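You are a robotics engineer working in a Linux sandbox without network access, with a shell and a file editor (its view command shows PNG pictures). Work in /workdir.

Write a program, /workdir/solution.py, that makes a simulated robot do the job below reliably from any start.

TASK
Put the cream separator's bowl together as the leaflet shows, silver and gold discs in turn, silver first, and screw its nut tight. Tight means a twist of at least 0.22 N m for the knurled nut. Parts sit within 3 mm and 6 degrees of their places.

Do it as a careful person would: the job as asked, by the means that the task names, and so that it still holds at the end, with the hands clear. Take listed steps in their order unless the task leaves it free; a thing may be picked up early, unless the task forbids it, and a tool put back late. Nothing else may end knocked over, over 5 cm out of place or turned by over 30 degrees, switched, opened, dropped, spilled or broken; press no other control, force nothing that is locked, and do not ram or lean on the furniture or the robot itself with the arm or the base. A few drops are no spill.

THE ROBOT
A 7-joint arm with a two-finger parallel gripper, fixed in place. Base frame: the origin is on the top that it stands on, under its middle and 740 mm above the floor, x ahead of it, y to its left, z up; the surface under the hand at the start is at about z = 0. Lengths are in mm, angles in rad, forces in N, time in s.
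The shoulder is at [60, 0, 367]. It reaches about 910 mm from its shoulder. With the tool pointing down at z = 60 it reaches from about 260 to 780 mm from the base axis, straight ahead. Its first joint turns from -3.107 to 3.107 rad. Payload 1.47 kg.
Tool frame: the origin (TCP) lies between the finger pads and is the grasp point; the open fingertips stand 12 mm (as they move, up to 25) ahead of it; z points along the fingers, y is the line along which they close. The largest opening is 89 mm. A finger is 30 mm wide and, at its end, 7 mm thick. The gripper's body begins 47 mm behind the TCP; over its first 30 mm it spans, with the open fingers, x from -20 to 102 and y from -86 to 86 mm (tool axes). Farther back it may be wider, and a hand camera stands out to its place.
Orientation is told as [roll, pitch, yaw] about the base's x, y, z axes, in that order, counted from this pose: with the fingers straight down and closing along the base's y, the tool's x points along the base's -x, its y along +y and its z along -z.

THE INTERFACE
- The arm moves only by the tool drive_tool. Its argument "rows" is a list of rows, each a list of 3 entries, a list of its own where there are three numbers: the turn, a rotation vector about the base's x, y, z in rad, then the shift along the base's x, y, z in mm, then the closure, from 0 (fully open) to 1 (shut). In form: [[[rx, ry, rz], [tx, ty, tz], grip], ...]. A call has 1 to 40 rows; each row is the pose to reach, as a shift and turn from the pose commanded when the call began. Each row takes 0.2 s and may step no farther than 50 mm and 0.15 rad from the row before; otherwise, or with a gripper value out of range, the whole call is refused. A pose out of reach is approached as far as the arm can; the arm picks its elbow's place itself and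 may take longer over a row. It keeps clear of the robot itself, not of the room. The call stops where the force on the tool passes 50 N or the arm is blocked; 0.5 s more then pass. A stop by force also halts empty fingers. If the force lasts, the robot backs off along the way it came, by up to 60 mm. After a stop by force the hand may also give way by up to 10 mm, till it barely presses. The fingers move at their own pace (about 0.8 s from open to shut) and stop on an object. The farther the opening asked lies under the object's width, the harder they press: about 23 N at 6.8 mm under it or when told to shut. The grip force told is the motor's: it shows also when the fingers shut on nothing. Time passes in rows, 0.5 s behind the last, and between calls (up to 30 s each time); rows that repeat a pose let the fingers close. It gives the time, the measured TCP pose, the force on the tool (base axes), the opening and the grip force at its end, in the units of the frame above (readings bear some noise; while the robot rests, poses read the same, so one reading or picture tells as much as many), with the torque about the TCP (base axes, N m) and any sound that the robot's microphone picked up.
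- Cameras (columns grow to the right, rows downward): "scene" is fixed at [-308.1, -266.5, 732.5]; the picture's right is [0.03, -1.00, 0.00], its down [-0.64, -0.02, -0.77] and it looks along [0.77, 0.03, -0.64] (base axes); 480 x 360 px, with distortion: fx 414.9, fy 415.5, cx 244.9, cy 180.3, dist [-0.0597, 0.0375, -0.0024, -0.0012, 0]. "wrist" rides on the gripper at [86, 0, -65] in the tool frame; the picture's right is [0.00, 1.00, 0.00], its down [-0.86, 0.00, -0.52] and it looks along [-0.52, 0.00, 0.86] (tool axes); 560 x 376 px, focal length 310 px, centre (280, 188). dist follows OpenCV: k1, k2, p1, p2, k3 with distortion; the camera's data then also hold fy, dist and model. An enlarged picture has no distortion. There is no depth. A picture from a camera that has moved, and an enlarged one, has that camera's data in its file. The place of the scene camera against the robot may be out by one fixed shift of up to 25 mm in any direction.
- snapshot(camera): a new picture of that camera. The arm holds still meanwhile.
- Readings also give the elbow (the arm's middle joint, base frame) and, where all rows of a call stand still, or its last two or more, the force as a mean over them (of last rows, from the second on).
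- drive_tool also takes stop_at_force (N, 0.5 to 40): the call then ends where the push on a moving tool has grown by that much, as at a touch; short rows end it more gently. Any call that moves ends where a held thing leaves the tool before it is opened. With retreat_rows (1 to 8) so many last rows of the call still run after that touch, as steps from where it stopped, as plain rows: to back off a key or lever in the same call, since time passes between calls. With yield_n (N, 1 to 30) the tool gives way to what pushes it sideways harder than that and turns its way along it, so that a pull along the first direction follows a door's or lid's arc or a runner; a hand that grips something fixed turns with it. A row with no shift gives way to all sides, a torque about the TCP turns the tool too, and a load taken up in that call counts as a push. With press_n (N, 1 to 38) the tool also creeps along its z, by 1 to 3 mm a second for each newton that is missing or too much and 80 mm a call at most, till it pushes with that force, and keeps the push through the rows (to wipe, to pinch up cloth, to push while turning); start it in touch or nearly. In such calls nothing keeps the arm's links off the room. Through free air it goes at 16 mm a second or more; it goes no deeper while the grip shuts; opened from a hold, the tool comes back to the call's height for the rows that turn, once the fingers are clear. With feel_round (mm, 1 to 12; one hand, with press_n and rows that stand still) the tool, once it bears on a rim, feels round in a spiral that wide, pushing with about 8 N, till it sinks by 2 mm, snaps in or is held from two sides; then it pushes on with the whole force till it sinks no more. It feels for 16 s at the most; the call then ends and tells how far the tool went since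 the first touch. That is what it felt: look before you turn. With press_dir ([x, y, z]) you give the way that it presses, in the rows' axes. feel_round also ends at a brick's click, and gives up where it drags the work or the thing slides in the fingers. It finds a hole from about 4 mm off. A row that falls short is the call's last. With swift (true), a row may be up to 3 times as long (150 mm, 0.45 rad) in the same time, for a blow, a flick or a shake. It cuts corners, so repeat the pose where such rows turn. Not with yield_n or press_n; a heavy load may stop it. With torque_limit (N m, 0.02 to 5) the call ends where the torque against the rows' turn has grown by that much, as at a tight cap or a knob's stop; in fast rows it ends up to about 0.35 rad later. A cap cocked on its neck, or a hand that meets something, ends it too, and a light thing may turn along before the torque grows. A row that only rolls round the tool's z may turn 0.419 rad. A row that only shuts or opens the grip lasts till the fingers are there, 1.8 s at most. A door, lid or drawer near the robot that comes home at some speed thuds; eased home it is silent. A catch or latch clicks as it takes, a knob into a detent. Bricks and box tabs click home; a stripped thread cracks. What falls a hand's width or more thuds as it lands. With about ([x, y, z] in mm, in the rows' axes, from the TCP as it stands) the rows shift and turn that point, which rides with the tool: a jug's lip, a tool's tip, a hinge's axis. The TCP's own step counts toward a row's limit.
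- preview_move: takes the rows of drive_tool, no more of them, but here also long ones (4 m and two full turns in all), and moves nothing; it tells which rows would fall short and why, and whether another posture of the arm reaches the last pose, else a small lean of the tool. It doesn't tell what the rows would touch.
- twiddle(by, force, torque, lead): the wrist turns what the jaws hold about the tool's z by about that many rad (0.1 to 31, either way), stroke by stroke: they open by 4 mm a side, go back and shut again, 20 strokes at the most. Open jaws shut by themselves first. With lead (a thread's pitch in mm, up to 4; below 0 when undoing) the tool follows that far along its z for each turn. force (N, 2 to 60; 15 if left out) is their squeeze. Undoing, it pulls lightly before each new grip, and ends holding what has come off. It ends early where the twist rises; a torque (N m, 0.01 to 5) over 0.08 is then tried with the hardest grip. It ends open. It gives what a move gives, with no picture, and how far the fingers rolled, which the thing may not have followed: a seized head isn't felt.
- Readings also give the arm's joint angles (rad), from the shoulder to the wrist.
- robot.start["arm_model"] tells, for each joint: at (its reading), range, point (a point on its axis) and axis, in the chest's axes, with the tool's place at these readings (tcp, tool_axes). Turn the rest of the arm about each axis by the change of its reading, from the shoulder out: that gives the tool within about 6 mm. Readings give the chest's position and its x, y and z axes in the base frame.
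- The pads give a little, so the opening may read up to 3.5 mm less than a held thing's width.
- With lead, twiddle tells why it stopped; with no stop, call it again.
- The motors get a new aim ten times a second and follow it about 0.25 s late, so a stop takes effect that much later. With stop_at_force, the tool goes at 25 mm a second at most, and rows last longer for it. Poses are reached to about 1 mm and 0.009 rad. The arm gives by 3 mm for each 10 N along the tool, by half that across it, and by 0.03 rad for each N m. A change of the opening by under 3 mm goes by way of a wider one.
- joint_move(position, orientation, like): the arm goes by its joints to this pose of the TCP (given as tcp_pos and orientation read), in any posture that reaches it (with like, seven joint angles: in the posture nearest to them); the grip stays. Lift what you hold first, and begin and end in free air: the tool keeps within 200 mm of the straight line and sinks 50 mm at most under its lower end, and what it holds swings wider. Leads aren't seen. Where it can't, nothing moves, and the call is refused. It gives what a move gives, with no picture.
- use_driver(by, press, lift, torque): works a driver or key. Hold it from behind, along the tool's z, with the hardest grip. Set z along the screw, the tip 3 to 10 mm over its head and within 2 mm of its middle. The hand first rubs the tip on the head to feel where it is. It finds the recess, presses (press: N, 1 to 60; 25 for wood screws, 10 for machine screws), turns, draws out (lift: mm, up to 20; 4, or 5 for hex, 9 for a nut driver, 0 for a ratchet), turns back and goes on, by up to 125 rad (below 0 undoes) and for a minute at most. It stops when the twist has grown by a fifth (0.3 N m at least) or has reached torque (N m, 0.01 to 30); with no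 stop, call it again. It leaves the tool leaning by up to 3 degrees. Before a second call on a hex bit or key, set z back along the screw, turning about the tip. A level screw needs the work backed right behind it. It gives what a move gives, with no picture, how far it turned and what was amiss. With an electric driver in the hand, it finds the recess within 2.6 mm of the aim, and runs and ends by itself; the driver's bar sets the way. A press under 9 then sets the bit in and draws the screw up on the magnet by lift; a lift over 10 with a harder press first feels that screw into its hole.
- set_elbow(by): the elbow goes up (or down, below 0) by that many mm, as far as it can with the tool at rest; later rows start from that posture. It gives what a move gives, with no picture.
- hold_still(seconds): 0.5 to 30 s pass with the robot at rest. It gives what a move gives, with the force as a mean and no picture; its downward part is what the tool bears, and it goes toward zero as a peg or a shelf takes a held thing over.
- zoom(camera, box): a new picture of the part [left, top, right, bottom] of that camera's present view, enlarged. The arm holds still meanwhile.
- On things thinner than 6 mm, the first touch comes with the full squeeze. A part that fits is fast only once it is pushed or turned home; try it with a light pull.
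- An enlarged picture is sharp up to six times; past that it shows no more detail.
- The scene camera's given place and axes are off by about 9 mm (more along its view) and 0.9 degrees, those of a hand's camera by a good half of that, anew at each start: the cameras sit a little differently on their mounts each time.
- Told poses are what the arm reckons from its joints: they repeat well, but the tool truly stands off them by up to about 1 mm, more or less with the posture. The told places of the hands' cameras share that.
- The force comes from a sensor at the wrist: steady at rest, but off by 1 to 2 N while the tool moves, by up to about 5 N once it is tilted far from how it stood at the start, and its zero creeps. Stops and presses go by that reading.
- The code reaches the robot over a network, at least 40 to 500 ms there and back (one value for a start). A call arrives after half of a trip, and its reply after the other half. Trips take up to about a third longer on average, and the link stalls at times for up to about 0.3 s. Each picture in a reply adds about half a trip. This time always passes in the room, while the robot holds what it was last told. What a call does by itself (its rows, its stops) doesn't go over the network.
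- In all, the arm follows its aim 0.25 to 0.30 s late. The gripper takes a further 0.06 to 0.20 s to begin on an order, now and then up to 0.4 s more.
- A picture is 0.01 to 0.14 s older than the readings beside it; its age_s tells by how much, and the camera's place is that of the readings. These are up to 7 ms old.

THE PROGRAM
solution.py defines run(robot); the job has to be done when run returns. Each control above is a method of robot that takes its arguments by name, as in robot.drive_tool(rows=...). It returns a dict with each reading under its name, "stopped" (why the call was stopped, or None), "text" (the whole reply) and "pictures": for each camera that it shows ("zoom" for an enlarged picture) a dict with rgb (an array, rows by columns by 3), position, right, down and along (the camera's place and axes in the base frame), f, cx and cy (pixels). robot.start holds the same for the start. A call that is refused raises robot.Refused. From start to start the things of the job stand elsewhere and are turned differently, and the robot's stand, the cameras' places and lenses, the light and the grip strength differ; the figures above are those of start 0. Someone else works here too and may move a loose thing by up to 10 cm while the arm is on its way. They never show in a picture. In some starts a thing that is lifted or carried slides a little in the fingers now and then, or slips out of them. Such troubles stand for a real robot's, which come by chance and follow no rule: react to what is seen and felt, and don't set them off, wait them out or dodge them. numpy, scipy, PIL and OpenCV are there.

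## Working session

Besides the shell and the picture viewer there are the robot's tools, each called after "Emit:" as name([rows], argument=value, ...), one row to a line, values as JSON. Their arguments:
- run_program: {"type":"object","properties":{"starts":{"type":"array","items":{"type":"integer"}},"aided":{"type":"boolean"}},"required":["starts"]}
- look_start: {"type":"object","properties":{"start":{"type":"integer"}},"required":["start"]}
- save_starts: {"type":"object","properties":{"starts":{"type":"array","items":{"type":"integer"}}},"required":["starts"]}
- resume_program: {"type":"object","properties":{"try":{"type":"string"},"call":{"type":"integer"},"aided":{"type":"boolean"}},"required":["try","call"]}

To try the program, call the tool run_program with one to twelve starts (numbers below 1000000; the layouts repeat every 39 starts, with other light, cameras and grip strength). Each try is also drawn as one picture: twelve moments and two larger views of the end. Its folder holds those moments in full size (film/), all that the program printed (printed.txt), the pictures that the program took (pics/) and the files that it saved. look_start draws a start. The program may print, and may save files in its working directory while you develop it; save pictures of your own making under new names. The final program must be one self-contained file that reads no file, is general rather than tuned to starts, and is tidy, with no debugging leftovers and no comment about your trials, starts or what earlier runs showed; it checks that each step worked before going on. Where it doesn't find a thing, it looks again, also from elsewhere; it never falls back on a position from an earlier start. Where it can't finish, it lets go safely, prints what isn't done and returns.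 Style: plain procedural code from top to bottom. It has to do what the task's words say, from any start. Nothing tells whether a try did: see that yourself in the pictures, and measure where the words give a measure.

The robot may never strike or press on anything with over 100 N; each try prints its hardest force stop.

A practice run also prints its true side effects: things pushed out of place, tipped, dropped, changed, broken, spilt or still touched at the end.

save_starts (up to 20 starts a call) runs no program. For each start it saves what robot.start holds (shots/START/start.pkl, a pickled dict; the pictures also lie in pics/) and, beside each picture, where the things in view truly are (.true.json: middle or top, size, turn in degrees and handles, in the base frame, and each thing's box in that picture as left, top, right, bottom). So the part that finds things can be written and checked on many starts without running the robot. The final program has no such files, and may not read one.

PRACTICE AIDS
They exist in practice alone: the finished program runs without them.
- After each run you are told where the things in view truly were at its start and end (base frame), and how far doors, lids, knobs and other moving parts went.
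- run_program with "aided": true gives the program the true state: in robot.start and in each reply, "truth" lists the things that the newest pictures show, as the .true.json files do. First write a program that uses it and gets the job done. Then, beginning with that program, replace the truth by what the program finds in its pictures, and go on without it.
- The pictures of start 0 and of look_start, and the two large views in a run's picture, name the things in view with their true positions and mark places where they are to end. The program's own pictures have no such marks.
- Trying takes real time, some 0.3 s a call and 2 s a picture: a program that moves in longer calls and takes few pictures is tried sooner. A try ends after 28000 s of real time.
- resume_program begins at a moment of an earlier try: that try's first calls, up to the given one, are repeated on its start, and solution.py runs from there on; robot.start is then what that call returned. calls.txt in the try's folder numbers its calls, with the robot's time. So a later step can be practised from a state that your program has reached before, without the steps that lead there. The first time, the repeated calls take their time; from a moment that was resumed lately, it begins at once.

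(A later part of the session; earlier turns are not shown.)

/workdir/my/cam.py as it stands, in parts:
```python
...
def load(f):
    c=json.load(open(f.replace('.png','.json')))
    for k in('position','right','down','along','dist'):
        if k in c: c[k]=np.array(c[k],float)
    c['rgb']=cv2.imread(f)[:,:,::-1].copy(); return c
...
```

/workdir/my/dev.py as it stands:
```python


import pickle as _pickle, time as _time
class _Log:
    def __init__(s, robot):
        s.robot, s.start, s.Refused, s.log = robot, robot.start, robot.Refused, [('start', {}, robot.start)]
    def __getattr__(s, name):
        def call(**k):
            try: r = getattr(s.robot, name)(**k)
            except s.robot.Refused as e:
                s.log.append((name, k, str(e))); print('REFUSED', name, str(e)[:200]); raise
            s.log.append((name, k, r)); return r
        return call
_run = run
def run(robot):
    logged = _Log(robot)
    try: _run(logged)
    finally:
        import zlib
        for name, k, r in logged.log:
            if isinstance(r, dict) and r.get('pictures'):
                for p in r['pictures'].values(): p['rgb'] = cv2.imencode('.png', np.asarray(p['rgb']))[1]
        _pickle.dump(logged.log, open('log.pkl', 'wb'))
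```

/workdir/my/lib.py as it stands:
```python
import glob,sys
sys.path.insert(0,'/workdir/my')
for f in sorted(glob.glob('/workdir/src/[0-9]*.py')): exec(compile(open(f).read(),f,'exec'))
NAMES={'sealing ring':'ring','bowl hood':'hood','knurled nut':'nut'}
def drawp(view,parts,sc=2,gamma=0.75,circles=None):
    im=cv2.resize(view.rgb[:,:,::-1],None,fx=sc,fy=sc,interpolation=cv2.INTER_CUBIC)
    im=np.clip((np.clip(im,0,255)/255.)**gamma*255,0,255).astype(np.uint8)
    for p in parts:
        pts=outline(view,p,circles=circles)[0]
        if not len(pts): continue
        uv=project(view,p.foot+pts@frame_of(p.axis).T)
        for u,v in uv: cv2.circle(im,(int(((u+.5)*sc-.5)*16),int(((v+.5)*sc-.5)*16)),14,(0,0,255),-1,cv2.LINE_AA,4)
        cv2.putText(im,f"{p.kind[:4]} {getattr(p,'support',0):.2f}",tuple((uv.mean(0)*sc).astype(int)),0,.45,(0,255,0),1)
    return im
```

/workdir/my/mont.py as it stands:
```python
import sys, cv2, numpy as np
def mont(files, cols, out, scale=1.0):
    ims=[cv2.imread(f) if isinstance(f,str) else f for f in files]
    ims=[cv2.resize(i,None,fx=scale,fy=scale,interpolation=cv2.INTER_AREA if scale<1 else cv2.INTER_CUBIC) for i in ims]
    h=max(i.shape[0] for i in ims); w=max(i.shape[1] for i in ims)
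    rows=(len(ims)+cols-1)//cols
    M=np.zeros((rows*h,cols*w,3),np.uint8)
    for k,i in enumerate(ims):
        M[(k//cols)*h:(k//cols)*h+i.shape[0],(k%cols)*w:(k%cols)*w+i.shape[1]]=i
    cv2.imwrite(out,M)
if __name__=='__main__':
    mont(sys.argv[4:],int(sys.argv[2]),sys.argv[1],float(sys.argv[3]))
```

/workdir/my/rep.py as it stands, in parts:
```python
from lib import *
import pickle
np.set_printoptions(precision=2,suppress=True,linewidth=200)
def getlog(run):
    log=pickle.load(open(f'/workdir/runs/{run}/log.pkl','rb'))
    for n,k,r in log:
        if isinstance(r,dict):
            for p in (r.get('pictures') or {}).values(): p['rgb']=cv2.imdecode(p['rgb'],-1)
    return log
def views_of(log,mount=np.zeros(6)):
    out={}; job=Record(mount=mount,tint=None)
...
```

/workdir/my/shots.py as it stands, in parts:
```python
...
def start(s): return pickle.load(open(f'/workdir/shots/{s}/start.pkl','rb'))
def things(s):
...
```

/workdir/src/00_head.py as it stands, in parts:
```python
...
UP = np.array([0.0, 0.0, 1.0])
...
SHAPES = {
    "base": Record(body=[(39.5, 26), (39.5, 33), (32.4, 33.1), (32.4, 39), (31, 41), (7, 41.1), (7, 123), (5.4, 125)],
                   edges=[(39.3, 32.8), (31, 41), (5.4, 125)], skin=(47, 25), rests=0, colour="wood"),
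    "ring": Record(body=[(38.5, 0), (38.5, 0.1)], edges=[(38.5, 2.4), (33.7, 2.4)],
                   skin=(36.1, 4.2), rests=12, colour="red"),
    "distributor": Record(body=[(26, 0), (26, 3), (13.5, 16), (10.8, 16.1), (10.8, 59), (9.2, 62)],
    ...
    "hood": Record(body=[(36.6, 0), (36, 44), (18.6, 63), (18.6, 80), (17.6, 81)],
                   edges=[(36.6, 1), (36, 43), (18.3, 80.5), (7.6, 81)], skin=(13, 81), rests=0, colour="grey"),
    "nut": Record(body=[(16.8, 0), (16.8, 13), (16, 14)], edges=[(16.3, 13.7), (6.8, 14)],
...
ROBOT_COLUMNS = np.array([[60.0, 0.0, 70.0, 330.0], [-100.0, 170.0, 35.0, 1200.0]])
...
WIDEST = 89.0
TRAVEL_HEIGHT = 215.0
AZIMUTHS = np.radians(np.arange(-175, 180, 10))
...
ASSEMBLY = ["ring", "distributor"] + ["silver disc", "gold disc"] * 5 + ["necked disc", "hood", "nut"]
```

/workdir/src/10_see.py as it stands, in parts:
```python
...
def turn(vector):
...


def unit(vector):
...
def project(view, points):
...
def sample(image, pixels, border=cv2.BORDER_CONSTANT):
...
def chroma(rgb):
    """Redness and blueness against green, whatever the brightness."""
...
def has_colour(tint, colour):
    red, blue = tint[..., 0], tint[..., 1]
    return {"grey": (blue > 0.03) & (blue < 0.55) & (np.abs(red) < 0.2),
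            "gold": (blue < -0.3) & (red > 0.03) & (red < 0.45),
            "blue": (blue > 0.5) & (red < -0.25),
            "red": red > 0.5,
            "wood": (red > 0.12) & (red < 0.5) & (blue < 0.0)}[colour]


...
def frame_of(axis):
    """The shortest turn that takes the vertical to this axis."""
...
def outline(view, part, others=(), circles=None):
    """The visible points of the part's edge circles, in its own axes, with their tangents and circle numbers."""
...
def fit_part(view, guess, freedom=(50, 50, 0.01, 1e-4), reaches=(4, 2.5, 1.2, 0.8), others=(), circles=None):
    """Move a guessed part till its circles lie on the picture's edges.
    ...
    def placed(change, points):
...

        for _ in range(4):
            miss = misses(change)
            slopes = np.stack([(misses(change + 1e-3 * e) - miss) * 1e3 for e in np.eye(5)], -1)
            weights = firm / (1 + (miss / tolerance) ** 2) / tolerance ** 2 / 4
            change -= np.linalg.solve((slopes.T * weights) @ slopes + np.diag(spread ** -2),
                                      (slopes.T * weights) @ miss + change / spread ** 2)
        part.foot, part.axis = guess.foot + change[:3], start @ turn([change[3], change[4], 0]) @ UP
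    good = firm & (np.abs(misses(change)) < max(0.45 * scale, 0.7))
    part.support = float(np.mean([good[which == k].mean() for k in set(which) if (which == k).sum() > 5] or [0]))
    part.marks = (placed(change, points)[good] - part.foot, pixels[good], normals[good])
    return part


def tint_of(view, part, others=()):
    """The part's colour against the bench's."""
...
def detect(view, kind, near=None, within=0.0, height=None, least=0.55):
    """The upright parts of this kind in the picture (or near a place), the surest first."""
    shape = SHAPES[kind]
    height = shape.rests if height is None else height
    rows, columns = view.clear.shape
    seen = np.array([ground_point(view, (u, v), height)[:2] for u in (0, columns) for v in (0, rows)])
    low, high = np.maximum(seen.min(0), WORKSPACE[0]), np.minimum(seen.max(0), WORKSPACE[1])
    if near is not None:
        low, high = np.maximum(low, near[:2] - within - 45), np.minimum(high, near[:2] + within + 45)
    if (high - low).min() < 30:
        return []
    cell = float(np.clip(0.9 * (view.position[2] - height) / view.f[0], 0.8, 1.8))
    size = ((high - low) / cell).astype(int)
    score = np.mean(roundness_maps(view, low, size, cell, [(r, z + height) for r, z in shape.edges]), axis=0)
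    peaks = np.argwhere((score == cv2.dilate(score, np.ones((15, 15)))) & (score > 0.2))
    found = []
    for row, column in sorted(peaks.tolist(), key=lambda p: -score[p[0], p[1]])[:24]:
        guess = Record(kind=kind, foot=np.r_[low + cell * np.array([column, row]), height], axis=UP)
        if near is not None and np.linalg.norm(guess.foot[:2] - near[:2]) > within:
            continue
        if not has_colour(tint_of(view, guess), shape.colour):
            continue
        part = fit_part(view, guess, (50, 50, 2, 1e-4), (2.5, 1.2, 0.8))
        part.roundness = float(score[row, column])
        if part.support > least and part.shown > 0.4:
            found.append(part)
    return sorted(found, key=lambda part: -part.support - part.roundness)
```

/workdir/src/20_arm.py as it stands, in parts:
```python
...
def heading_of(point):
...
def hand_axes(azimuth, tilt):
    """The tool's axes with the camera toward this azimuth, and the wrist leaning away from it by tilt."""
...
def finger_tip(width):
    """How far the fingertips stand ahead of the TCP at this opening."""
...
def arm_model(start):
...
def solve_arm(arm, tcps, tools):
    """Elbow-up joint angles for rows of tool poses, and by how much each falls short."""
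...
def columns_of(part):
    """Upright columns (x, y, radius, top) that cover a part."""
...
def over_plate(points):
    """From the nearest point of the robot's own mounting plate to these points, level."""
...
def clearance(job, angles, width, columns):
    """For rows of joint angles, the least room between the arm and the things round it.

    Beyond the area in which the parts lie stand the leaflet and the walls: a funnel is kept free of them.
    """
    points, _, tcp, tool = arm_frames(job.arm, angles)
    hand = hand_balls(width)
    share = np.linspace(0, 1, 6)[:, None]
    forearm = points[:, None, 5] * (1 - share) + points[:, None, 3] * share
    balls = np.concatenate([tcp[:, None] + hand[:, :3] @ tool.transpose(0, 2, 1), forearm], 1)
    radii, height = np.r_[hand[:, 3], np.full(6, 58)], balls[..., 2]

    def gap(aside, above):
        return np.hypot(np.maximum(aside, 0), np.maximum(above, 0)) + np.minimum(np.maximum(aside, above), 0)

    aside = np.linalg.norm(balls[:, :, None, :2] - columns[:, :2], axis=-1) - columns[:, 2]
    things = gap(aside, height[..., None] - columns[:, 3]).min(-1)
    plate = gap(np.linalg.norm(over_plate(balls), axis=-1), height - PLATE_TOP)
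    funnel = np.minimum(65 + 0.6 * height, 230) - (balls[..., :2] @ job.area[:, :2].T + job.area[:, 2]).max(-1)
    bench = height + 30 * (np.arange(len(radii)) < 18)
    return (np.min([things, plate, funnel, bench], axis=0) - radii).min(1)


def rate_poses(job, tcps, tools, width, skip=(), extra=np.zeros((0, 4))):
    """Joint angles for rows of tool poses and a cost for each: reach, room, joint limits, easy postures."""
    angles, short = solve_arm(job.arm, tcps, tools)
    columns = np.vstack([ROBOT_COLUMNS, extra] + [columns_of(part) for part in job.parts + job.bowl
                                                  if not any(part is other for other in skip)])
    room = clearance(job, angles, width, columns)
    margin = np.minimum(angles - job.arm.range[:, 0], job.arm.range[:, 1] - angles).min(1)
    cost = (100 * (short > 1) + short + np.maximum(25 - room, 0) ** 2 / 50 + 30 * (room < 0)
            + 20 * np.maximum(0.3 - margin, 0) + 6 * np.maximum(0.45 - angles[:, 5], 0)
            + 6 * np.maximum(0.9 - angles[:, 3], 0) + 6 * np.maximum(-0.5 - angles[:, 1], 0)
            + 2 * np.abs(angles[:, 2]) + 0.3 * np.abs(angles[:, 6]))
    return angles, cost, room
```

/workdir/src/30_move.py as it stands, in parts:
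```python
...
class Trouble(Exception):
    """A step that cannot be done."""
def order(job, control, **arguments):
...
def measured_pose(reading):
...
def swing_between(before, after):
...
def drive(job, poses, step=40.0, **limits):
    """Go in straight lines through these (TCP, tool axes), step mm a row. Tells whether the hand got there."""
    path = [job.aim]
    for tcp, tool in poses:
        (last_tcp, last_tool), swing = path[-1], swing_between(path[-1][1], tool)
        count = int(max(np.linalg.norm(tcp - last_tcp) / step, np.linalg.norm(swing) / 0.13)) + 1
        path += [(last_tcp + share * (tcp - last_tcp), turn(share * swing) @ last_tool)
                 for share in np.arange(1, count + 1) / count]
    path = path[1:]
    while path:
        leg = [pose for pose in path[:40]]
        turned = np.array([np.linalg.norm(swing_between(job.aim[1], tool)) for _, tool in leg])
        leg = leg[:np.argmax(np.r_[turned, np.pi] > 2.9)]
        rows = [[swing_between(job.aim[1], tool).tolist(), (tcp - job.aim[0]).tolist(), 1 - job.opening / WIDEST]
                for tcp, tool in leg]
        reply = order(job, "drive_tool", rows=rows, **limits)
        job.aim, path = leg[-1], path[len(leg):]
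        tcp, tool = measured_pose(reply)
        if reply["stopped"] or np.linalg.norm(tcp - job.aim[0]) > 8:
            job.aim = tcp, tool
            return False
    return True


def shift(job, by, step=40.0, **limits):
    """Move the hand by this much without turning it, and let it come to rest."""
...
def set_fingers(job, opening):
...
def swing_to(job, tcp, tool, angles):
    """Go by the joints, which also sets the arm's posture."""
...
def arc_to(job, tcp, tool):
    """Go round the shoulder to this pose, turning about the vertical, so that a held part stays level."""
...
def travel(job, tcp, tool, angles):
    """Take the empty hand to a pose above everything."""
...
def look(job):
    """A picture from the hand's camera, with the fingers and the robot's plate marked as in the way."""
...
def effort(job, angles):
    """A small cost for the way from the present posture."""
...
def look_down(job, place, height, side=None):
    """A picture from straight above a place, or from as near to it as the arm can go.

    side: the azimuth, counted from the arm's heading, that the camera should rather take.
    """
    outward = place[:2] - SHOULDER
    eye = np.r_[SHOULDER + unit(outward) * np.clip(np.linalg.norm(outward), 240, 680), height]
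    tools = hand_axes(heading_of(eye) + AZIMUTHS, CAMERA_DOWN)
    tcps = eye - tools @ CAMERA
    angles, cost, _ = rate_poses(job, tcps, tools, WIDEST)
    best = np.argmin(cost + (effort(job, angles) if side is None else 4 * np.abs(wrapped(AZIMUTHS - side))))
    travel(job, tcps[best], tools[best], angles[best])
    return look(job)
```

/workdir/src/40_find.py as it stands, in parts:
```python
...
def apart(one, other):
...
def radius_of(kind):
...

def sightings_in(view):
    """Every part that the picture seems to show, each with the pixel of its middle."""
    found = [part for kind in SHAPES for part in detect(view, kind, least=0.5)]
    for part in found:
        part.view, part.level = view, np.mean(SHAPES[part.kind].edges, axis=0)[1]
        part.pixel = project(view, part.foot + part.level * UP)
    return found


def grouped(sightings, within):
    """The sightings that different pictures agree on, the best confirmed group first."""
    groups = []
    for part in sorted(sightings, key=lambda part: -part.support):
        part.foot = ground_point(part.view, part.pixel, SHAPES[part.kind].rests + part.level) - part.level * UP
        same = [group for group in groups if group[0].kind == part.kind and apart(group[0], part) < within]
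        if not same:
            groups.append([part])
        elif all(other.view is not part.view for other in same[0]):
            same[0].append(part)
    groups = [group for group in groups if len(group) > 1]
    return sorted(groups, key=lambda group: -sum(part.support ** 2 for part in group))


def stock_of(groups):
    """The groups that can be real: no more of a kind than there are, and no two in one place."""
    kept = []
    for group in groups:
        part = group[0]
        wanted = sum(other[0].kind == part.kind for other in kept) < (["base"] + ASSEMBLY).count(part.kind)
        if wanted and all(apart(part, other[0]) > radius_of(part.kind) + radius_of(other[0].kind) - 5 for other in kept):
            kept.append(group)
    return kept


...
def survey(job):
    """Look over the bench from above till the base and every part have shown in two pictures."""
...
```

View /workdir/my/m1.png

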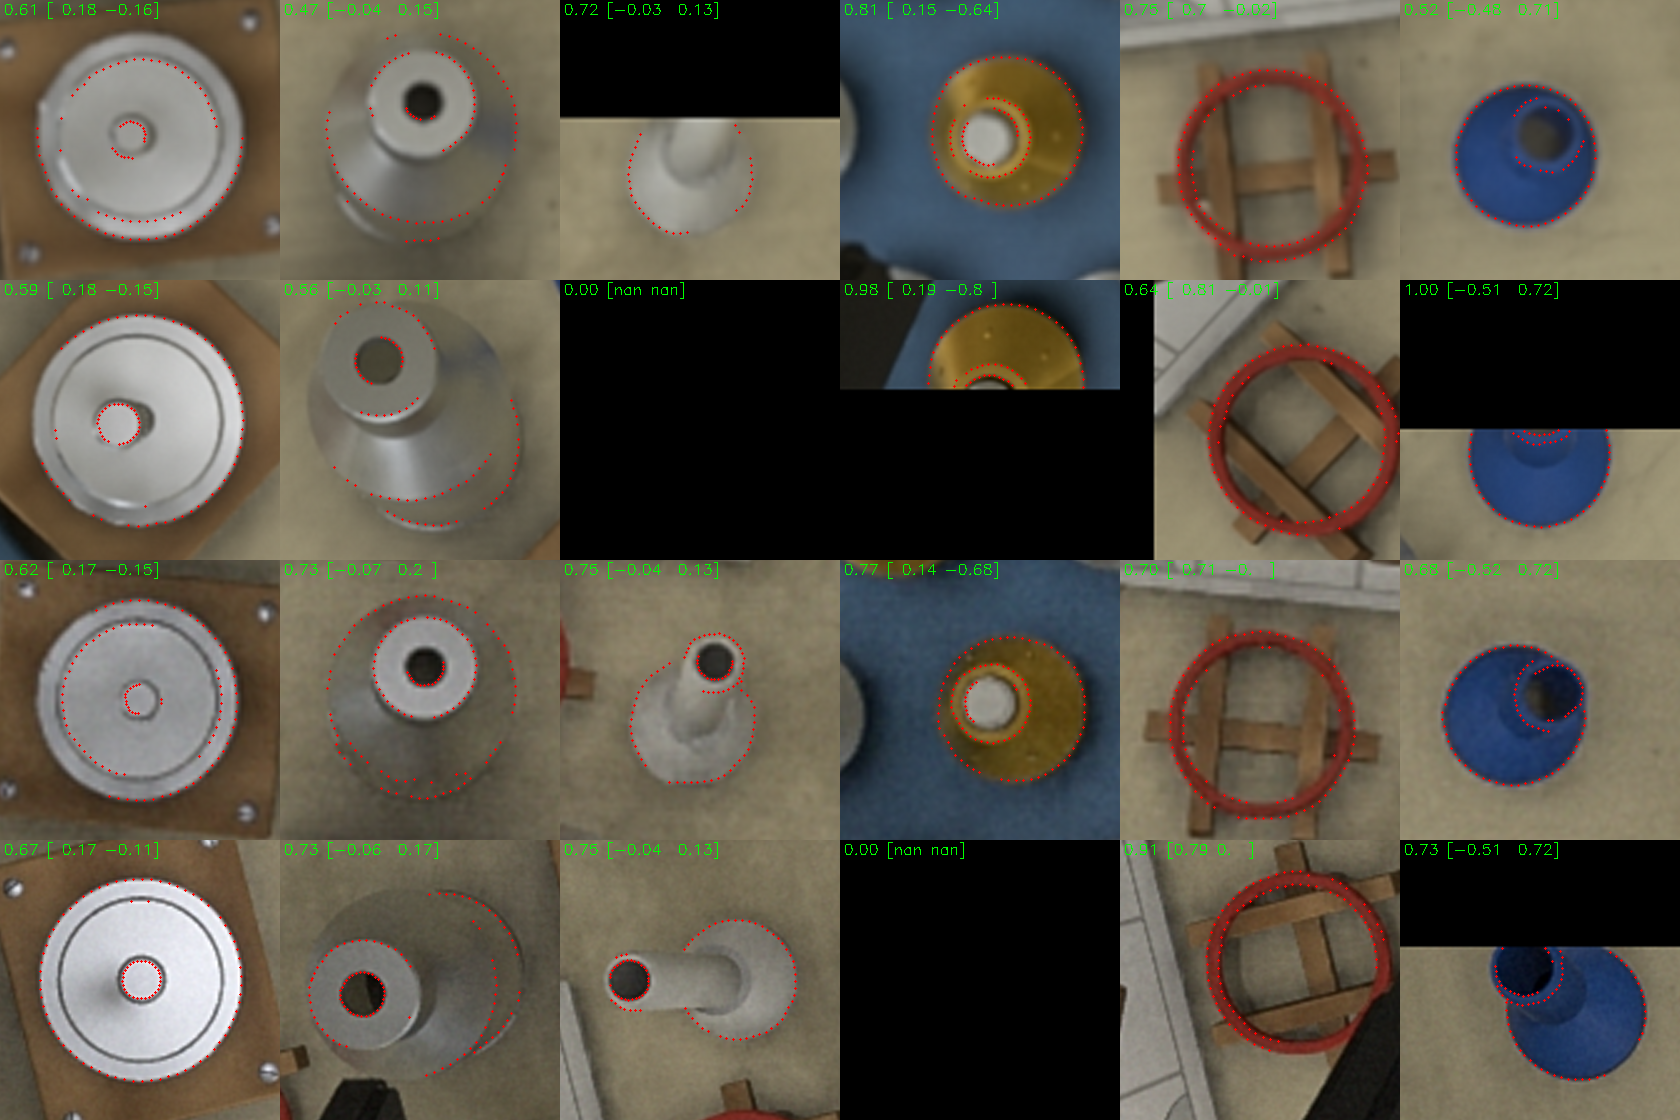

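```bash
cd /workdir; python3 - <<'E'
s=open('/workdir/src/00_head.py').read()
s=s.replace("edges=[(39.3, 32.8), (31, 41), (5.4, 125)]","edges=[(39.3, 32.8), (5.6, 125)]")
s=s.replace("edges=[(36.6, 1), (36, 43), (18.3, 80.5), (7.6, 81)]","edges=[(36.6, 1), (18.3, 80.5), (7.6, 81)]")
open('/workdir/src/00_head.py','w').write(s)
s=open('/workdir/src/10_see.py').read()
s=s.replace("max(0.45 * scale, 0.7)","max(0.45 * scale, 0.9)")
open('/workdir/src/10_see.py','w').write(s)
E
cd my; cat > a.py <<'E'
from rep import *
from shots import things,start
import json,collections
from multiprocessing import Pool
B=json.load(open('bases.json'))
def work(a):
    s,vi=a
    if vi is None:
        st=start(s); job=Record(mount=np.zeros(6),tint=None,reading=st,robot=Record(snapshot=lambda camera:st)); v=look(job)
    else: v=list(views_of(getlog(f'009_start{s}')).values())[vi]
    T=[(NAMES.get(t['name'],t['name']),np.r_[t['centre'][:2],t['foot_top_z'][0]]) for t in things(s)]+[('base',np.r_[B[str(s)],0])]
    out=[]
    for k in SHAPES:
        F=detect(v,k,least=0.3); used=set()
        for n,P in T:
            if n!=k or outline(v,Record(kind=k,foot=P,axis=UP))[3]<.45: continue
            uv=project(v,P+UP*30)
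            if not(45<uv[0]<515 and 45<uv[1]<330): continue
            m=[p for p in F if np.linalg.norm(p.foot[:2]-P[:2])<28]
            out.append((k,'true',m[0].support if m else 0,s,vi,m[0].roundness if m else 0))
        for p in F:
            d=[(np.linalg.norm(p.foot[:2]-P[:2]),n) for n,P in T if n in SHAPES]
            if any(n==k and x<28 for x,n in d): continue
            out.append((k,'on '+min(d)[1] if min(d)[0]<45 else 'else',p.support,s,vi,p.roundness))
    return out
with Pool(2) as P: R=sum(P.map(work,[(s,None) for s in range(39)]+[(s,i) for s in(0,9) for i in range(4)]),[])
D=collections.defaultdict(list)
for r in R: D[r[:2]].append(r[2:])
for k in sorted(D):
    x=sorted(D[k],key=lambda r:r[0]); print(k,len(x),np.percentile([r[0] for r in x],[0,10,50,90,100]),'round',np.percentile([r[3] for r in x],[10,50,90]),[(r[1],r[2]) for r in x if r[0]<.5][:8] if k[1]=='true' else '')
E
time python3 a.py
```

```text
('base', 'on ring') 1 [0.56 0.56 0.56 0.56 0.56] round [0.36 0.36 0.36] 
('base', 'true') 34 [0.   0.57 0.78 0.92 1.  ] round [0.38 0.55 0.78] [(9, 0), (0, 0)]
('distributor', 'else') 354 [0.3  0.4  0.52 0.63 0.75] round [0.31 0.4  0.49] 
('distributor', 'on base') 21 [0.31 0.32 0.41 0.47 0.5 ] round [0.29 0.34 0.41] 
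('distributor', 'on gold disc') 7 [0.32 0.36 0.42 0.51 0.53] round [0.52 0.64 0.67] 
('distributor', 'on hood') 50 [0.31 0.33 0.41 0.49 0.59] round [0.33 0.51 0.61] 
('distributor', 'on necked disc') 11 [0.38 0.38 0.52 0.62 0.62] round [0.42 0.52 0.56] 
('distributor', 'on silver disc') 92 [0.32 0.45 0.63 0.77 0.83] round [0.38 0.56 0.64] 
('distributor', 'true') 21 [0.56 0.65 0.75 0.82 0.89] round [0.5  0.59 0.66] []
('gold disc', 'true') 121 [0.   0.58 0.7  0.88 1.  ] round [0.61 0.79 0.9 ] [(7, None), (19, None), (21, None), (0, 1), (9, 3), (16, None), (16, None)]
('hood', 'else') 298 [0.3  0.37 0.49 0.6  0.77] round [0.24 0.29 0.38] 
('hood', 'on base') 21 [0.3  0.32 0.44 0.59 0.68] round [0.28 0.38 0.47] 
('hood', 'on distributor') 2 [0.35 0.35 0.37 0.4  0.4 ] round [0.24 0.28 0.32] 
('hood', 'on gold disc') 9 [0.32 0.32 0.36 0.43 0.44] round [0.23 0.31 0.5 ] 
('hood', 'on hood') 7 [0.31 0.31 0.33 0.44 0.5 ] round [0.24 0.28 0.31] 
('hood', 'on nut') 5 [0.35 0.36 0.38 0.57 0.64] round [0.24 0.28 0.4 ] 
('hood', 'on ring') 20 [0.36 0.39 0.52 0.62 0.71] round [0.27 0.33 0.41] 
('hood', 'on silver disc') 141 [0.3  0.32 0.39 0.5  0.57] round [0.26 0.32 0.4 ] 
('hood', 'true') 40 [0.56 0.6  0.75 0.86 0.9 ] round [0.54 0.62 0.72] []
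('necked disc', 'true') 23 [0.   0.65 0.77 0.87 0.89] round [0.49 0.83 0.85] [(5, None), (28, None)]
('nut', 'else') 7 [0.45 0.5  0.57 0.67 0.74] round [0.38 0.43 0.48] 
('nut', 'on gold disc') 69 [0.3  0.35 0.47 0.56 0.67] round [0.34 0.39 0.75] 
('nut', 'true') 32 [0.78 0.84 0.95 0.98 0.99] round [0.78 0.85 0.9 ] []
('ring', 'true') 37 [0.   0.   0.72 0.82 0.89] round [0.   0.73 0.79] [(1, None), (5, None), (6, None), (11, None), (15, None), (23, None), (28, None), (37, None)]
('silver disc', 'else') 298 [0.31 0.36 0.48 0.59 0.71] round [0.29 0.37 0.48] 
('silver disc', 'on base') 16 [0.32 0.33 0.37 0.43 0.45] round [0.24 0.29 0.39] 
('silver disc', 'on distributor') 3 [0.38 0.39 0.45 0.47 0.48] round [0.25 0.34 0.34] 
('silver disc', 'on gold disc') 42 [0.3  0.32 0.36 0.43 0.46] round [0.33 0.37 0.45] 
('silver disc', 'on hood') 37 [0.3  0.31 0.35 0.41 0.46] round [0.33 0.4  0.46] 
('silver disc', 'on necked disc') 15 [0.3  0.31 0.39 0.5  0.52] round [0.4  0.56 0.58] 
('silver disc', 'on silver disc') 7 [0.33 0.34 0.44 0.52 0.52] round [0.31 0.35 0.41] 
('silver disc', 'true') 155 [0.57 0.7  0.85 0.99 1.  ] round [0.62 0.71 0.81] []
real	1m5.438s
user	1m59.663s
sys	0m5.981s
```

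```bash
cd /workdir; sed -i 's/"red": red > 0.5,/"red": (red > 0.35) \& (blue > -0.25),/' src/10_see.py; cd my; cat > b.py <<'E'
from rep import *
from shots import things,start
from mont import mont
ims=[]
for k,L in (('ring',(1,5,6,11,15,23,28,37)),('gold disc',(7,19,21,16)),('necked disc',(5,28))):
  for s in L:
    st=start(s); job=Record(mount=np.zeros(6),tint=None,reading=st,robot=Record(snapshot=lambda camera:st)); v=look(job)
    F=detect(v,k,least=0.3)
    for t in things(s):
        if NAMES.get(t['name'],t['name'])!=k: continue
        P=np.r_[t['centre'][:2],t['foot_top_z'][0]]; uv=project(v,P+UP*30)
        if outline(v,Record(kind=k,foot=P,axis=UP))[3]<.45 or not(45<uv[0]<515 and 45<uv[1]<330): continue
        if [p for p in F if np.linalg.norm(p.foot[:2]-P[:2])<28]: continue
        p=fit_part(v,Record(kind=k,foot=P,axis=UP),(50,50,2,1e-4),(10,5,2.5,1.2,.8)); print(s,k,round(p.support,2),tint_of(v,p),round(p.shown,2))
        c=project(v,p.foot); A=np.float32([[3,0,-(c[0]-40)*3],[0,3,-(c[1]-40)*3]])
        ims.append(cv2.warpAffine(v.rgb[:,:,::-1]*(.5+.5*v.clear[...,None]),A,(240,240)).clip(0,255).astype(np.uint8))
mont(ims,7,'m1.png')
E
python3 b.py
```

```text
11 ring 0.48 [ 0.1  -0.02] 1.0
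15 ring 0.44 [ 0.15 -0.  ] 1.0
23 ring 0.64 [ 0.59 -0.08] 1.0
28 ring 0.4 [ 0.18 -0.  ] 1.0
7 gold disc 0.45 [ 0.06 -0.16] 0.32
19 gold disc 0.62 [ 0.12 -0.42] 0.58
21 gold disc 0.79 [ 0.15 -0.67] 0.5
5 necked disc 0.67 [-0.03  0.13] 0.87
28 necked disc 0.68 [-0.29  0.59] 0.91
```

View /workdir/my/m1.png

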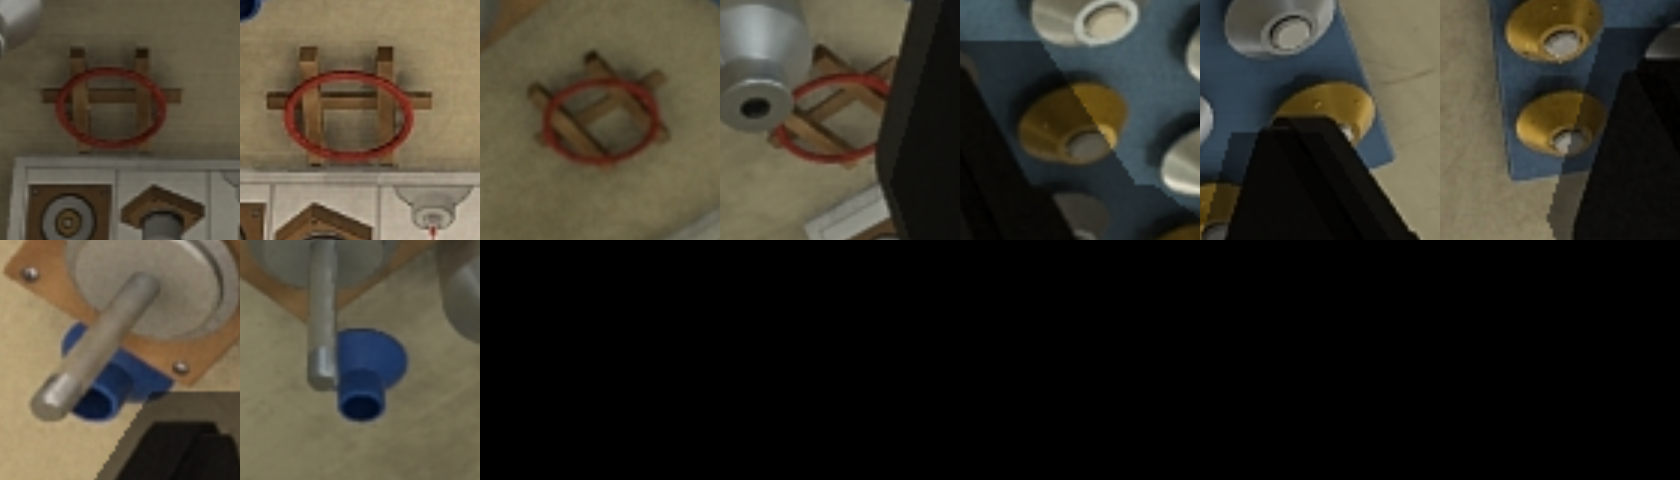

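```bash
cd /workdir; python3 - <<'E'
s=open('/workdir/src/20_arm.py').read()
s=s.replace('''    """For rows of joint angles, the least room between the arm and the things round it.
''','''    """For rows of joint angles, the room between the arm and each of the things round it.
''')
s=s.replace('''    things = gap(aside, height[..., None] - columns[:, 3]).min(-1)
''','''    things = gap(aside, height[..., None] - columns[:, 3])
''')
s=s.replace('''    return (np.min([things, plate, funnel, bench], axis=0) - radii).min(1)
''','''    return (np.dstack([things, plate, funnel, bench]) - radii[:, None]).min(1)
''')
a=s.index("def rate_poses")
s=s[:a]+'''def rate_poses(job, tcps, tools, width, skip=()):
    """Joint angles for rows of tool poses and a cost for each: reach, room, joint limits, easy postures."""
    angles, short = solve_arm(job.arm, tcps, tools)
    standing = [part for part in job.parts + job.bowl if not any(part is other for other in skip)]
    room = clearance(job, angles, width, np.vstack([job.fixtures] + [columns_of(part) for part in standing]))
    margin = np.minimum(angles - job.arm.range[:, 0], job.arm.range[:, 1] - angles).min(1)
    cost = (UNREACHABLE * (short > 1) + short + 25 * (room.min(1) < 0)
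            + np.linalg.norm(np.maximum(22 - room, 0) ** 2, axis=1) / 50
            + 20 * np.maximum(0.3 - margin, 0) + 6 * np.maximum(0.45 - angles[:, 5], 0)
            + 6 * np.maximum(0.9 - angles[:, 3], 0) + 6 * np.maximum(-0.5 - angles[:, 1], 0)
            + 2 * np.abs(angles[:, 2]) + 0.3 * np.abs(angles[:, 6]))
    return angles, cost
'''
open('/workdir/src/20_arm.py','w').write(s)
s=open('/workdir/src/30_move.py').read()
s=s.replace("angles, cost, _ = rate_poses","angles, cost = rate_poses")
s=s.replace("leg = [pose for pose in path[:40]]","leg = path[:40]")
open('/workdir/src/30_move.py','w').write(s)
s=open('/workdir/src/10_see.py').read()
s=s.replace('''        part.roundness = float(score[row, column])
        if part.support > least and part.shown > 0.4:
            found.append(part)
    return sorted(found, key=lambda part: -part.support - part.roundness)''','''        part.score = (part.support + float(score[row, column])) / 2
        if part.score > least and part.shown > 0.4:
            found.append(part)
    return sorted(found, key=lambda part: -part.score)''')
s=s.replace("score > 0.2))","score > 0.3))")
s=s.replace('''    part.marks = (placed(change, points)[good] - part.foot, pixels[good], normals[good])
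''','')
open('/workdir/src/10_see.py','w').write(s)
s=open('/workdir/src/40_find.py').read()
s=s.replace("key=lambda part: -part.support)","key=lambda part: -part.score)").replace("part.support ** 2","part.score ** 2")
s=s.replace('''        if wanted and all(apart(part, other[0]) > radius_of(part.kind) + radius_of(other[0].kind) - 5 for other in kept):
''','''        if wanted and not overlaps(part, [other[0] for other in kept]):
''')
s=s.replace('''def sightings_in''','''def overlaps(part, others):
    return any(apart(part, other) < radius_of(part.kind) + radius_of(other.kind) - 6 for other in others)


def sightings_in''')
s+='''    discs = [part for part in found if part.kind in PLAIN_DISCS]
    job.fixtures = np.vstack([job.fixtures, np.r_[job.bowl[0].foot[:2], 70, 25]]
                             + [np.r_[part.foot[:2], size] for part in discs for size in ((11, 44), (55, 6))])


def update_parts(job, view):
    """Bring the list of loose parts up to date with a picture, since someone may have moved one."""
    doubtful = []
    for part in job.parts:
        others = [other for other in job.parts + job.bowl if other is not part and apart(part, other) < 150]
        if outline(view, part, others)[3] > 0.55:
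            again = fit_part(view, part, (20, 20, 0.01, 1e-4), (3, 1.5, 0.8), others)
            if again.support > 0.5 and has_colour(tint_of(view, again, others), SHAPES[part.kind].colour):
                part.foot = again.foot
            else:
                doubtful.append(part)
    job.parts = [part for part in job.parts if not any(part is other for other in doubtful)]
    add_parts(job, view, {part.kind for part in doubtful})


def add_parts(job, view, kinds):
    """Add the parts of these kinds that the picture shows and the list lacks."""
    for part in sorted([part for kind in kinds for part in detect(view, kind)], key=lambda part: -part.score):
        known = sum(other.kind == part.kind for other in job.parts + job.bowl)
        if known < ASSEMBLY.count(part.kind) and not overlaps(part, job.parts + job.bowl):
            part.foot[2] = SHAPES[part.kind].rests
            job.parts.append(part)


def rest_under(view, ring):
    """Columns for the wooden rails that the ring lies on, if it does."""
    along = np.arange(-44, 45, 4.0)
    bars = np.vstack([np.c_[along, np.full(along.size, side)] for side in (-24, 24)] + [np.c_[0 * along, 1.1 * along]])
    bare = np.abs(np.linalg.norm(bars, axis=1) - 36) > 6
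    placings = [ring.foot + np.c_[bars, np.zeros(len(bars))] @ turn(yaw * UP).T for yaw in np.radians(range(0, 180, 2))]
    redness = np.clip(chroma(cv2.GaussianBlur(view.rgb, (0, 0), 1))[..., 0] - view.tint[0], 0, 0.2) * view.clear
    scores = [sample(redness.astype(np.float32), project(view, points[bare])).mean() for points in placings]
    points = placings[np.argmax(scores)]
    return np.c_[points[:, :2], np.full(len(points), 4), points[:, 2]] if max(scores) > 0.06 else np.zeros((0, 4))
'''
open('/workdir/src/40_find.py','w').write(s)
E
cat >> src/00_head.py <<'E'
PLAIN_DISCS = ("silver disc", "gold disc")
UNREACHABLE = 100.0

# Grasps. The point of the part's axis at "level" over its foot comes to lie at x and y in the tool's axes,
# "depth" behind the fingertips. The hand leans, so that the spindle passes in front of its body.
LEAN = 0.66
DISC_GRASP = Record(level=1, x=-6, ys=[0], depth=6, width=60, opening=76, release=72, tilt=LEAN, falls=7)
GRASPS = {
    "ring": Record(level=2, x=-8, ys=[-36, 36], depth=6, width=4, opening=22, release=14, tilt=LEAN, falls=14.5),
    "distributor": Record(level=50, x=0, ys=[0], depth=10, width=21.6, opening=48, release=40, tilt=LEAN, falls=0),
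    "silver disc": DISC_GRASP,
    "gold disc": DISC_GRASP,
    "necked disc": Record(level=28.5, x=-4, ys=[0], depth=7, width=29, opening=52, release=45, tilt=LEAN, falls=0),
    "hood": Record(level=75, x=-4, ys=[0], depth=7, width=37.2, opening=60, release=55, tilt=LEAN, falls=0),
    "nut": Record(level=9, x=0, ys=[0], depth=5.5, width=33.5, opening=55, release=50, tilt=0.0, falls=0),
}
SPINDLE_TOP = 125.0
CARRY_HEIGHT = 142.0
SEATS = [33, 41] + [44 + 3.5 * k for k in range(11)] + [37, 118]
E
cat > src/50_job.py <<'E'


# ---------------------------------------------------------------- picking up

def held_point(grasp, y):
    return np.array([grasp.x, y, finger_tip(grasp.width) - grasp.depth])


def plan_grasp(job, part, grasp):
    """The best way to take a part: the hand's pose at it, and its pose and posture high above it."""
    spot = part.foot + grasp.level * part.axis
    tools = np.tile(frame_of(part.axis) @ hand_axes(heading_of(spot) + AZIMUTHS, grasp.tilt), (len(grasp.ys), 1, 1))
    points = np.repeat([held_point(grasp, y) for y in grasp.ys], len(AZIMUTHS), axis=0)
    tcps = spot - (tools @ points[..., None])[..., 0]
    above = np.c_[tcps[:, :2], np.full(len(tcps), TRAVEL_HEIGHT)]
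    _, low_cost = rate_poses(job, tcps, tools, grasp.opening, [part])
    angles, high_cost = rate_poses(job, above, tools, grasp.opening)
    cost = low_cost + 0.5 * high_cost
    best = np.argmin(cost + effort(job, angles))
    return Record(tcp=tcps[best], tool=tools[best], point=points[best], above=above[best], angles=angles[best],
                  cost=cost[best], grasp=grasp)


def nearest_part(job, kind, place):
    return min([part for part in job.parts if part.kind == kind], default=None,
               key=lambda part: np.linalg.norm(part.foot[:2] - place[:2]))


def holding(job, grasp):
    return grasp.width - 4.5 < job.reading["grip_width"] < grasp.width + 3 and job.reading["grip_width"] > 1.2


def pick(job, kind):
    """One try at taking a part of this kind. Returns how it lies in the hand, or None."""
    grasp = GRASPS[kind]
    part = nearest_part(job, kind, job.bowl[0].foot)
    if part is None:
        raise Trouble(f"no {kind} was found")
    plan = plan_grasp(job, part, grasp)
    travel(job, plan.above, plan.tool, plan.angles)
    set_fingers(job, WIDEST if kind == "ring" else grasp.opening)
    view = look(job)
    update_parts(job, view)
    if not any(part is other for other in job.parts):
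        print("moved", kind, part.foot.round())
        return None
    fixtures = job.fixtures
    if kind == "ring":
        job.fixtures = np.vstack([fixtures, rest_under(view, part)])
    plan, job.fixtures = plan_grasp(job, part, grasp), fixtures
    if np.linalg.norm(swing_between(job.aim[1], plan.tool)) > 0.3:
        travel(job, plan.above, plan.tool, plan.angles)
    job.opening = grasp.opening
    drive(job, [(plan.above, plan.tool)] + [(plan.tcp + 42 * UP, plan.tool)] * 2)
    view = look(job)
    close = fit_part(view, part, (20, 20, 0.5, 1e-4), (4, 2, 1, 0.8))
    print(f"pick {kind} at {part.foot.round(1)} cost {plan.cost:.1f} close {(close.foot - part.foot).round(1)} {close.support:.2f}",
          np.round(job.reading["joint angles"], 1))
    if close.support < 0.5:
        shift(job, (TRAVEL_HEIGHT - job.aim[0][2]) * UP)
        return None
    lag = job.aim[0] - measured_pose(job.reading)[0]
    tcp = plan.tcp + (close.foot - part.foot) * [1, 1, 0] + lag
    drive(job, [(tcp + 26 * UP, plan.tool)])
    drive(job, [(tcp, plan.tool)] * 2, step=5, stop_at_force=4)
    missing = job.aim[0][2] - tcp[2]
    set_fingers(job, 0)
    print(f"   short {missing:.1f} width {job.reading['grip_width']} F {job.reading['ft_force']}")
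    if not holding(job, grasp):
        set_fingers(job, grasp.opening)
        shift(job, (TRAVEL_HEIGHT - job.aim[0][2]) * UP)
        return None
    job.parts = [other for other in job.parts if other is not part]
    tcp, tool = measured_pose(job.reading)
    held = Record(kind=kind, grasp=grasp, foot=(close.foot - tcp) @ tool * [1, 0, 1] + [0, plan.point[1], 0],
                  axis=close.axis @ tool)
    away = over_plate(close.foot)
    away = np.r_[unit(away) * max(radius_of(kind) + 18 - np.linalg.norm(away), 0), 0]
    drive(job, [(job.aim[0] + rise, job.aim[1])
                for rise in (12 * UP, 25 * UP, 28 * UP + away, (CARRY_HEIGHT - close.foot[2]) * UP + away)], step=25)
    return held


# ---------------------------------------------------------------- putting on the spindle

def in_room(job, held):
    """Where the held part is now."""
    tcp, tool = measured_pose(job.reading)
    return Record(kind=held.kind, foot=tcp + tool @ held.foot, axis=tool @ held.axis)


def upright_tool(held, azimuth):
    """Tool axes, at about this azimuth, with which the held part stands upright."""
    tool = hand_axes(azimuth, held.grasp.tilt)
    return frame_of(tool @ held.axis).T @ tool


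def plan_placing(job, held, seat):
    """The hand's pose and posture beside the spindle, from where the camera sees both it and the held part."""
    base = job.bowl[0].foot
    azimuths = heading_of(base) + AZIMUTHS
    tools = np.array([upright_tool(held, azimuth) for azimuth in azimuths])
    stand_off = (radius_of(held.kind) + 28) * np.c_[np.cos(azimuths), np.sin(azimuths), 0 * azimuths]
    beside = base + CARRY_HEIGHT * UP - stand_off * (1 if held.grasp.tilt else -0.7) - tools @ held.foot
    _, low_cost = rate_poses(job, base + seat * UP - tools @ held.foot, tools, held.grasp.release, job.bowl)
    angles, high_cost = rate_poses(job, beside, tools, held.grasp.width, job.bowl)
    best = np.argmin(low_cost + high_cost + 2 * effort(job, angles))
    return Record(tcp=beside[best], tool=tools[best], angles=angles[best], azimuth=azimuths[best])


def find_spindle(job, view, others=()):
    """The spindle's foot as this picture has it."""
    base = job.bowl[0]
    circles = [(18.3, 117.5), (5.6, SPINDLE_TOP)] if job.bowl[-1].kind == "hood" else None
    hiding = [part for part in job.bowl[1:] if part.kind != "hood"]
    return fit_part(view, base, (10, 10, 0.01, 1e-4), (3, 1.5, 0.8), [*others, *hiding], circles)


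def measure_held(job, view, held):
    """Correct how the part lies in the hand from a picture of it there."""
    part = fit_part(view, in_room(job, held), (5, 5, 2, 0.1), (5, 2.5, 1.2, 0.7))
    tcp, tool = measured_pose(job.reading)
    print(f"   held moved {((part.foot - tcp) @ tool - held.foot).round(1)} tilt {(part.axis @ tool - held.axis).round(3)} {part.support:.2f}")
    held.foot, held.axis = (part.foot - tcp) @ tool, part.axis @ tool
    return part


def place(job, held, seat):
    """Lower the held part over the spindle and let go of it there."""
    grasp = held.grasp
    level = SPINDLE_TOP - 1 if held.kind == "nut" else seat + (grasp.falls or -1.5)
    plan = plan_placing(job, held, level)
    for _ in range(3):
        if not arc_to(job, plan.tcp, plan.tool):
            print("carry stopped", job.reading["stopped"], job.reading["tcp_pos"], job.reading["grip_width"])
            if holding(job, grasp):
                swing_to(job, plan.tcp, plan.tool, plan.angles)
        if not holding(job, grasp):
            raise Trouble("slipped")
        view = look(job)
        part = measure_held(job, view, held)
        spindle = find_spindle(job, view, [part])
        print(f"   spindle {(spindle.foot - job.bowl[0].foot).round(1)} {spindle.support:.2f}", np.round(job.reading["joint angles"], 1))
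        tcp, tool = measured_pose(job.reading)
        righting = frame_of(part.axis).T if held.kind != "nut" else np.eye(3)
        over = spindle.foot - righting @ (part.foot - tcp) + job.aim[0] - tcp
        tool = righting @ job.aim[1]
        drive(job, [(over + CARRY_HEIGHT * UP, tool), (over + (SPINDLE_TOP + 6) * UP, tool)])
        drive(job, [(over + level * UP, tool)] * 2, step=5, stop_at_force=4)
        reached = in_room(job, held).foot[2]
        print(f"   reached {reached:.1f} of {level} F {job.reading['ft_force']} w {job.reading['grip_width']} {job.reading['stopped']}")
        if not holding(job, grasp):
            raise Trouble("slipped")
        if reached < level + 4:
            return plan
        shift(job, (CARRY_HEIGHT - reached) * UP)
    raise Trouble("jammed")


def check_seat(job, kind, seat):
    view = look(job)
    base = find_spindle(job, view)
    part = fit_part(view, Record(kind=kind, foot=base.foot + seat * UP, axis=UP), (1.5, 1.5, 4, 0.1), (3, 1.5, 0.8), job.bowl[:2])
    print(f"   seat {(part.foot - base.foot - seat * UP).round(1)} tilt {part.axis[:2].round(3)} {part.support:.2f} {tint_of(view, part, job.bowl[:2]).round(2)}")


def run(robot):
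    job = Record(robot=robot, reading=robot.start, aim=measured_pose(robot.start), opening=WIDEST,
                 arm=arm_model(robot.start), mount=np.zeros(6), tint=None, parts=[], bowl=[], places=[],
                 fixtures=ROBOT_COLUMNS)
    survey(job)
    print("mount", (job.mount * [1, 1, 1, 1e3, 1e3, 1e3]).round(1), "base", job.bowl[0].foot.round(1), len(job.parts), job.reading["time_s"])
    for kind, seat in zip(ASSEMBLY, SEATS):
        for _ in range(4):
            held = pick(job, kind)
            if held:
                break
        plan = place(job, held, seat)
        if kind == "nut":
            for _ in range(4):
                reply = order(job, "twiddle", by=12, lead=1.5, torque=0.35, force=15)
                print("twiddle", reply["fingers rolled"], reply["tcp_pos"], reply["stopped"])
                if reply["stopped"]:
                    break
            job.aim, job.opening = measured_pose(reply), 55
            shift(job, 80 * UP)
        else:
            set_fingers(job, held.grasp.release)
            drive(job, [(np.r_[job.aim[0][:2], plan.tcp[2]], job.aim[1])] + [(plan.tcp, plan.tool)] * 2)
        check_seat(job, kind, seat)
        job.bowl.append(Record(kind=kind, foot=job.bowl[0].foot + seat * UP, axis=UP))
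E
cat > mk.sh <<'E'
cd /workdir; cat src/[0-9]*.py my/dev.py > solution.py; python3 -m py_compile solution.py
E
python3 - <<'E'
s=open('/workdir/my/dev.py').read()
s=s.replace("    try: _run(logged)\n","""    import builtins, io
    out = io.StringIO(); real = builtins.print
    builtins.print = lambda *a, **k: real(f'[{len(logged.log)-1}]', *a, file=out)
    try: _run(logged)
    except Exception as e:
        import traceback
        out.write(traceback.format_exc()); real('FAILED', repr(e))
""").replace("        import zlib\n","        builtins.print = real; open('out.txt', 'w').write(out.getvalue()); real(out.getvalue().splitlines()[-1])\n")
open('/workdir/my/dev.py','w').write(s)
E
sh mk.sh
```

```text
(no output)
```

Emit:
run_program(starts=[0,7])

```text
start 0: the program ran to its end; ended at 636 s after 295 calls; force stops 0; side effects: none; picture: runs/010_start0/film.png
truly, at the start (base frame, mm): silver disc middle [251.0, -134.0, 32.0], turned -52.0 degrees; gold disc middle [156.0, -150.0, 32.0], turned -52.0 degrees; silver disc middle [211.0, -221.0, 32.0], turned -52.0 degrees; gold disc middle [290.0, -46.0, 32.0], turned -52.0 degrees; silver disc middle [400.0, -189.0, 32.0], turned -52.0 degrees; gold disc middle [196.0, -62.0, 32.0], turned -52.0 degrees; silver disc middle [266.0, -292.0, 32.0], turned -52.0 degrees; gold disc middle [306.0, -205.0, 32.0], turned -52.0 degrees; silver disc middle [361.0, -276.0, 32.0], turned -52.0 degrees; gold disc middle [345.0, -117.0, 32.0], turned -52.0 degrees; sealing ring middle [594.0, -109.0, 14.0], turned -45.0 degrees; distributor middle [772.0, -220.0, 31.0], turned 140.0 degrees; necked disc middle [669.0, -338.0, 17.0], turned -52.0 degrees; bowl hood middle [592.0, -258.0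, 41.0], turned 51.0 degrees; knurled nut middle [366.0, 9.0, 7.0], turned 141.0 degrees; drying board middle [278.0, -169.0, 22.0], turned -52.0 degrees
truly, at the end (base frame, mm): sealing ring middle [480.0, -311.0, 35.0], turned -81.0 degrees; bowl hood middle [480.0, -311.0, 77.0], turned 43.0 degrees; knurled nut middle [481.0, -311.0, 125.0], turned 86.0 degrees; ring rest middle [594.0, -109.0, 6.0], turned -46.0 degrees; drying board middle [278.0, -169.0, 22.0], turned -52.0 degrees; separator leaflet middle [650.0, 56.0, 133.0], turned -45.0 degrees
[295]    seat [-0.2 -0.8  4.2] tilt [-0.033  0.007] 0.90 [ 0.2  -0.81]

start 7: the program ran to its end; ended at 460 s after 268 calls; force stops 0; side effects: sep hood is still touched; picture: runs/010_start7/film.png
truly, at the start (base frame, mm): silver disc middle [728.0, 112.0, 32.0], turned -169.0 degrees; gold disc middle [756.0, 204.0, 32.0], turned -169.0 degrees; silver disc middle [667.0, 187.0, 32.0], turned -169.0 degrees; gold disc middle [788.0, 37.0, 32.0], turned -169.0 degrees; silver disc middle [611.0, 3.0, 32.0], turned -169.0 degrees; gold disc middle [816.0, 129.0, 32.0], turned -169.0 degrees; silver disc middle [579.0, 170.0, 32.0], turned -169.0 degrees; gold disc middle [639.0, 95.0, 32.0], turned -169.0 degrees; silver disc middle [551.0, 78.0, 32.0], turned -169.0 degrees; gold disc middle [699.0, 20.0, 32.0], turned -169.0 degrees; sealing ring middle [399.0, -74.0, 14.0], turned -177.0 degrees; distributor middle [233.0, -93.0, 31.0], turned 96.0 degrees; necked disc middle [231.0, 96.0, 17.0], turned 140.0 degrees; bowl hood middle [361.0, 35.0, 41.0], turned 179.0 degrees; knurled nut middle [637.0, -93.0, 7.0], turned 96.0 degrees; separator leaflet middle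 [503.0, -254.0, 133.0], turned -179.0 degrees
truly, at the end (base frame, mm): sealing ring middle [390.0, 130.0, 35.0], turned -103.0 degrees; distributor middle [391.0, 130.0, 72.0], turned -164.0 degrees; necked disc middle [391.0, 130.0, 95.0], turned -155.0 degrees; bowl hood middle [391.0, 130.0, 183.0], turned -149.0 degrees; knurled nut middle [637.0, -93.0, 7.0], turned 96.0 degrees; ring rest middle [399.0, -74.0, 6.0], turned -177.0 degrees; drying board middle [683.0, 103.0, 22.0], turned -169.0 degrees; separator leaflet middle [503.0, -254.0, 133.0], turned -179.0 degrees
FAILED Trouble('jammed')
<run_path>.Trouble: jammed
```

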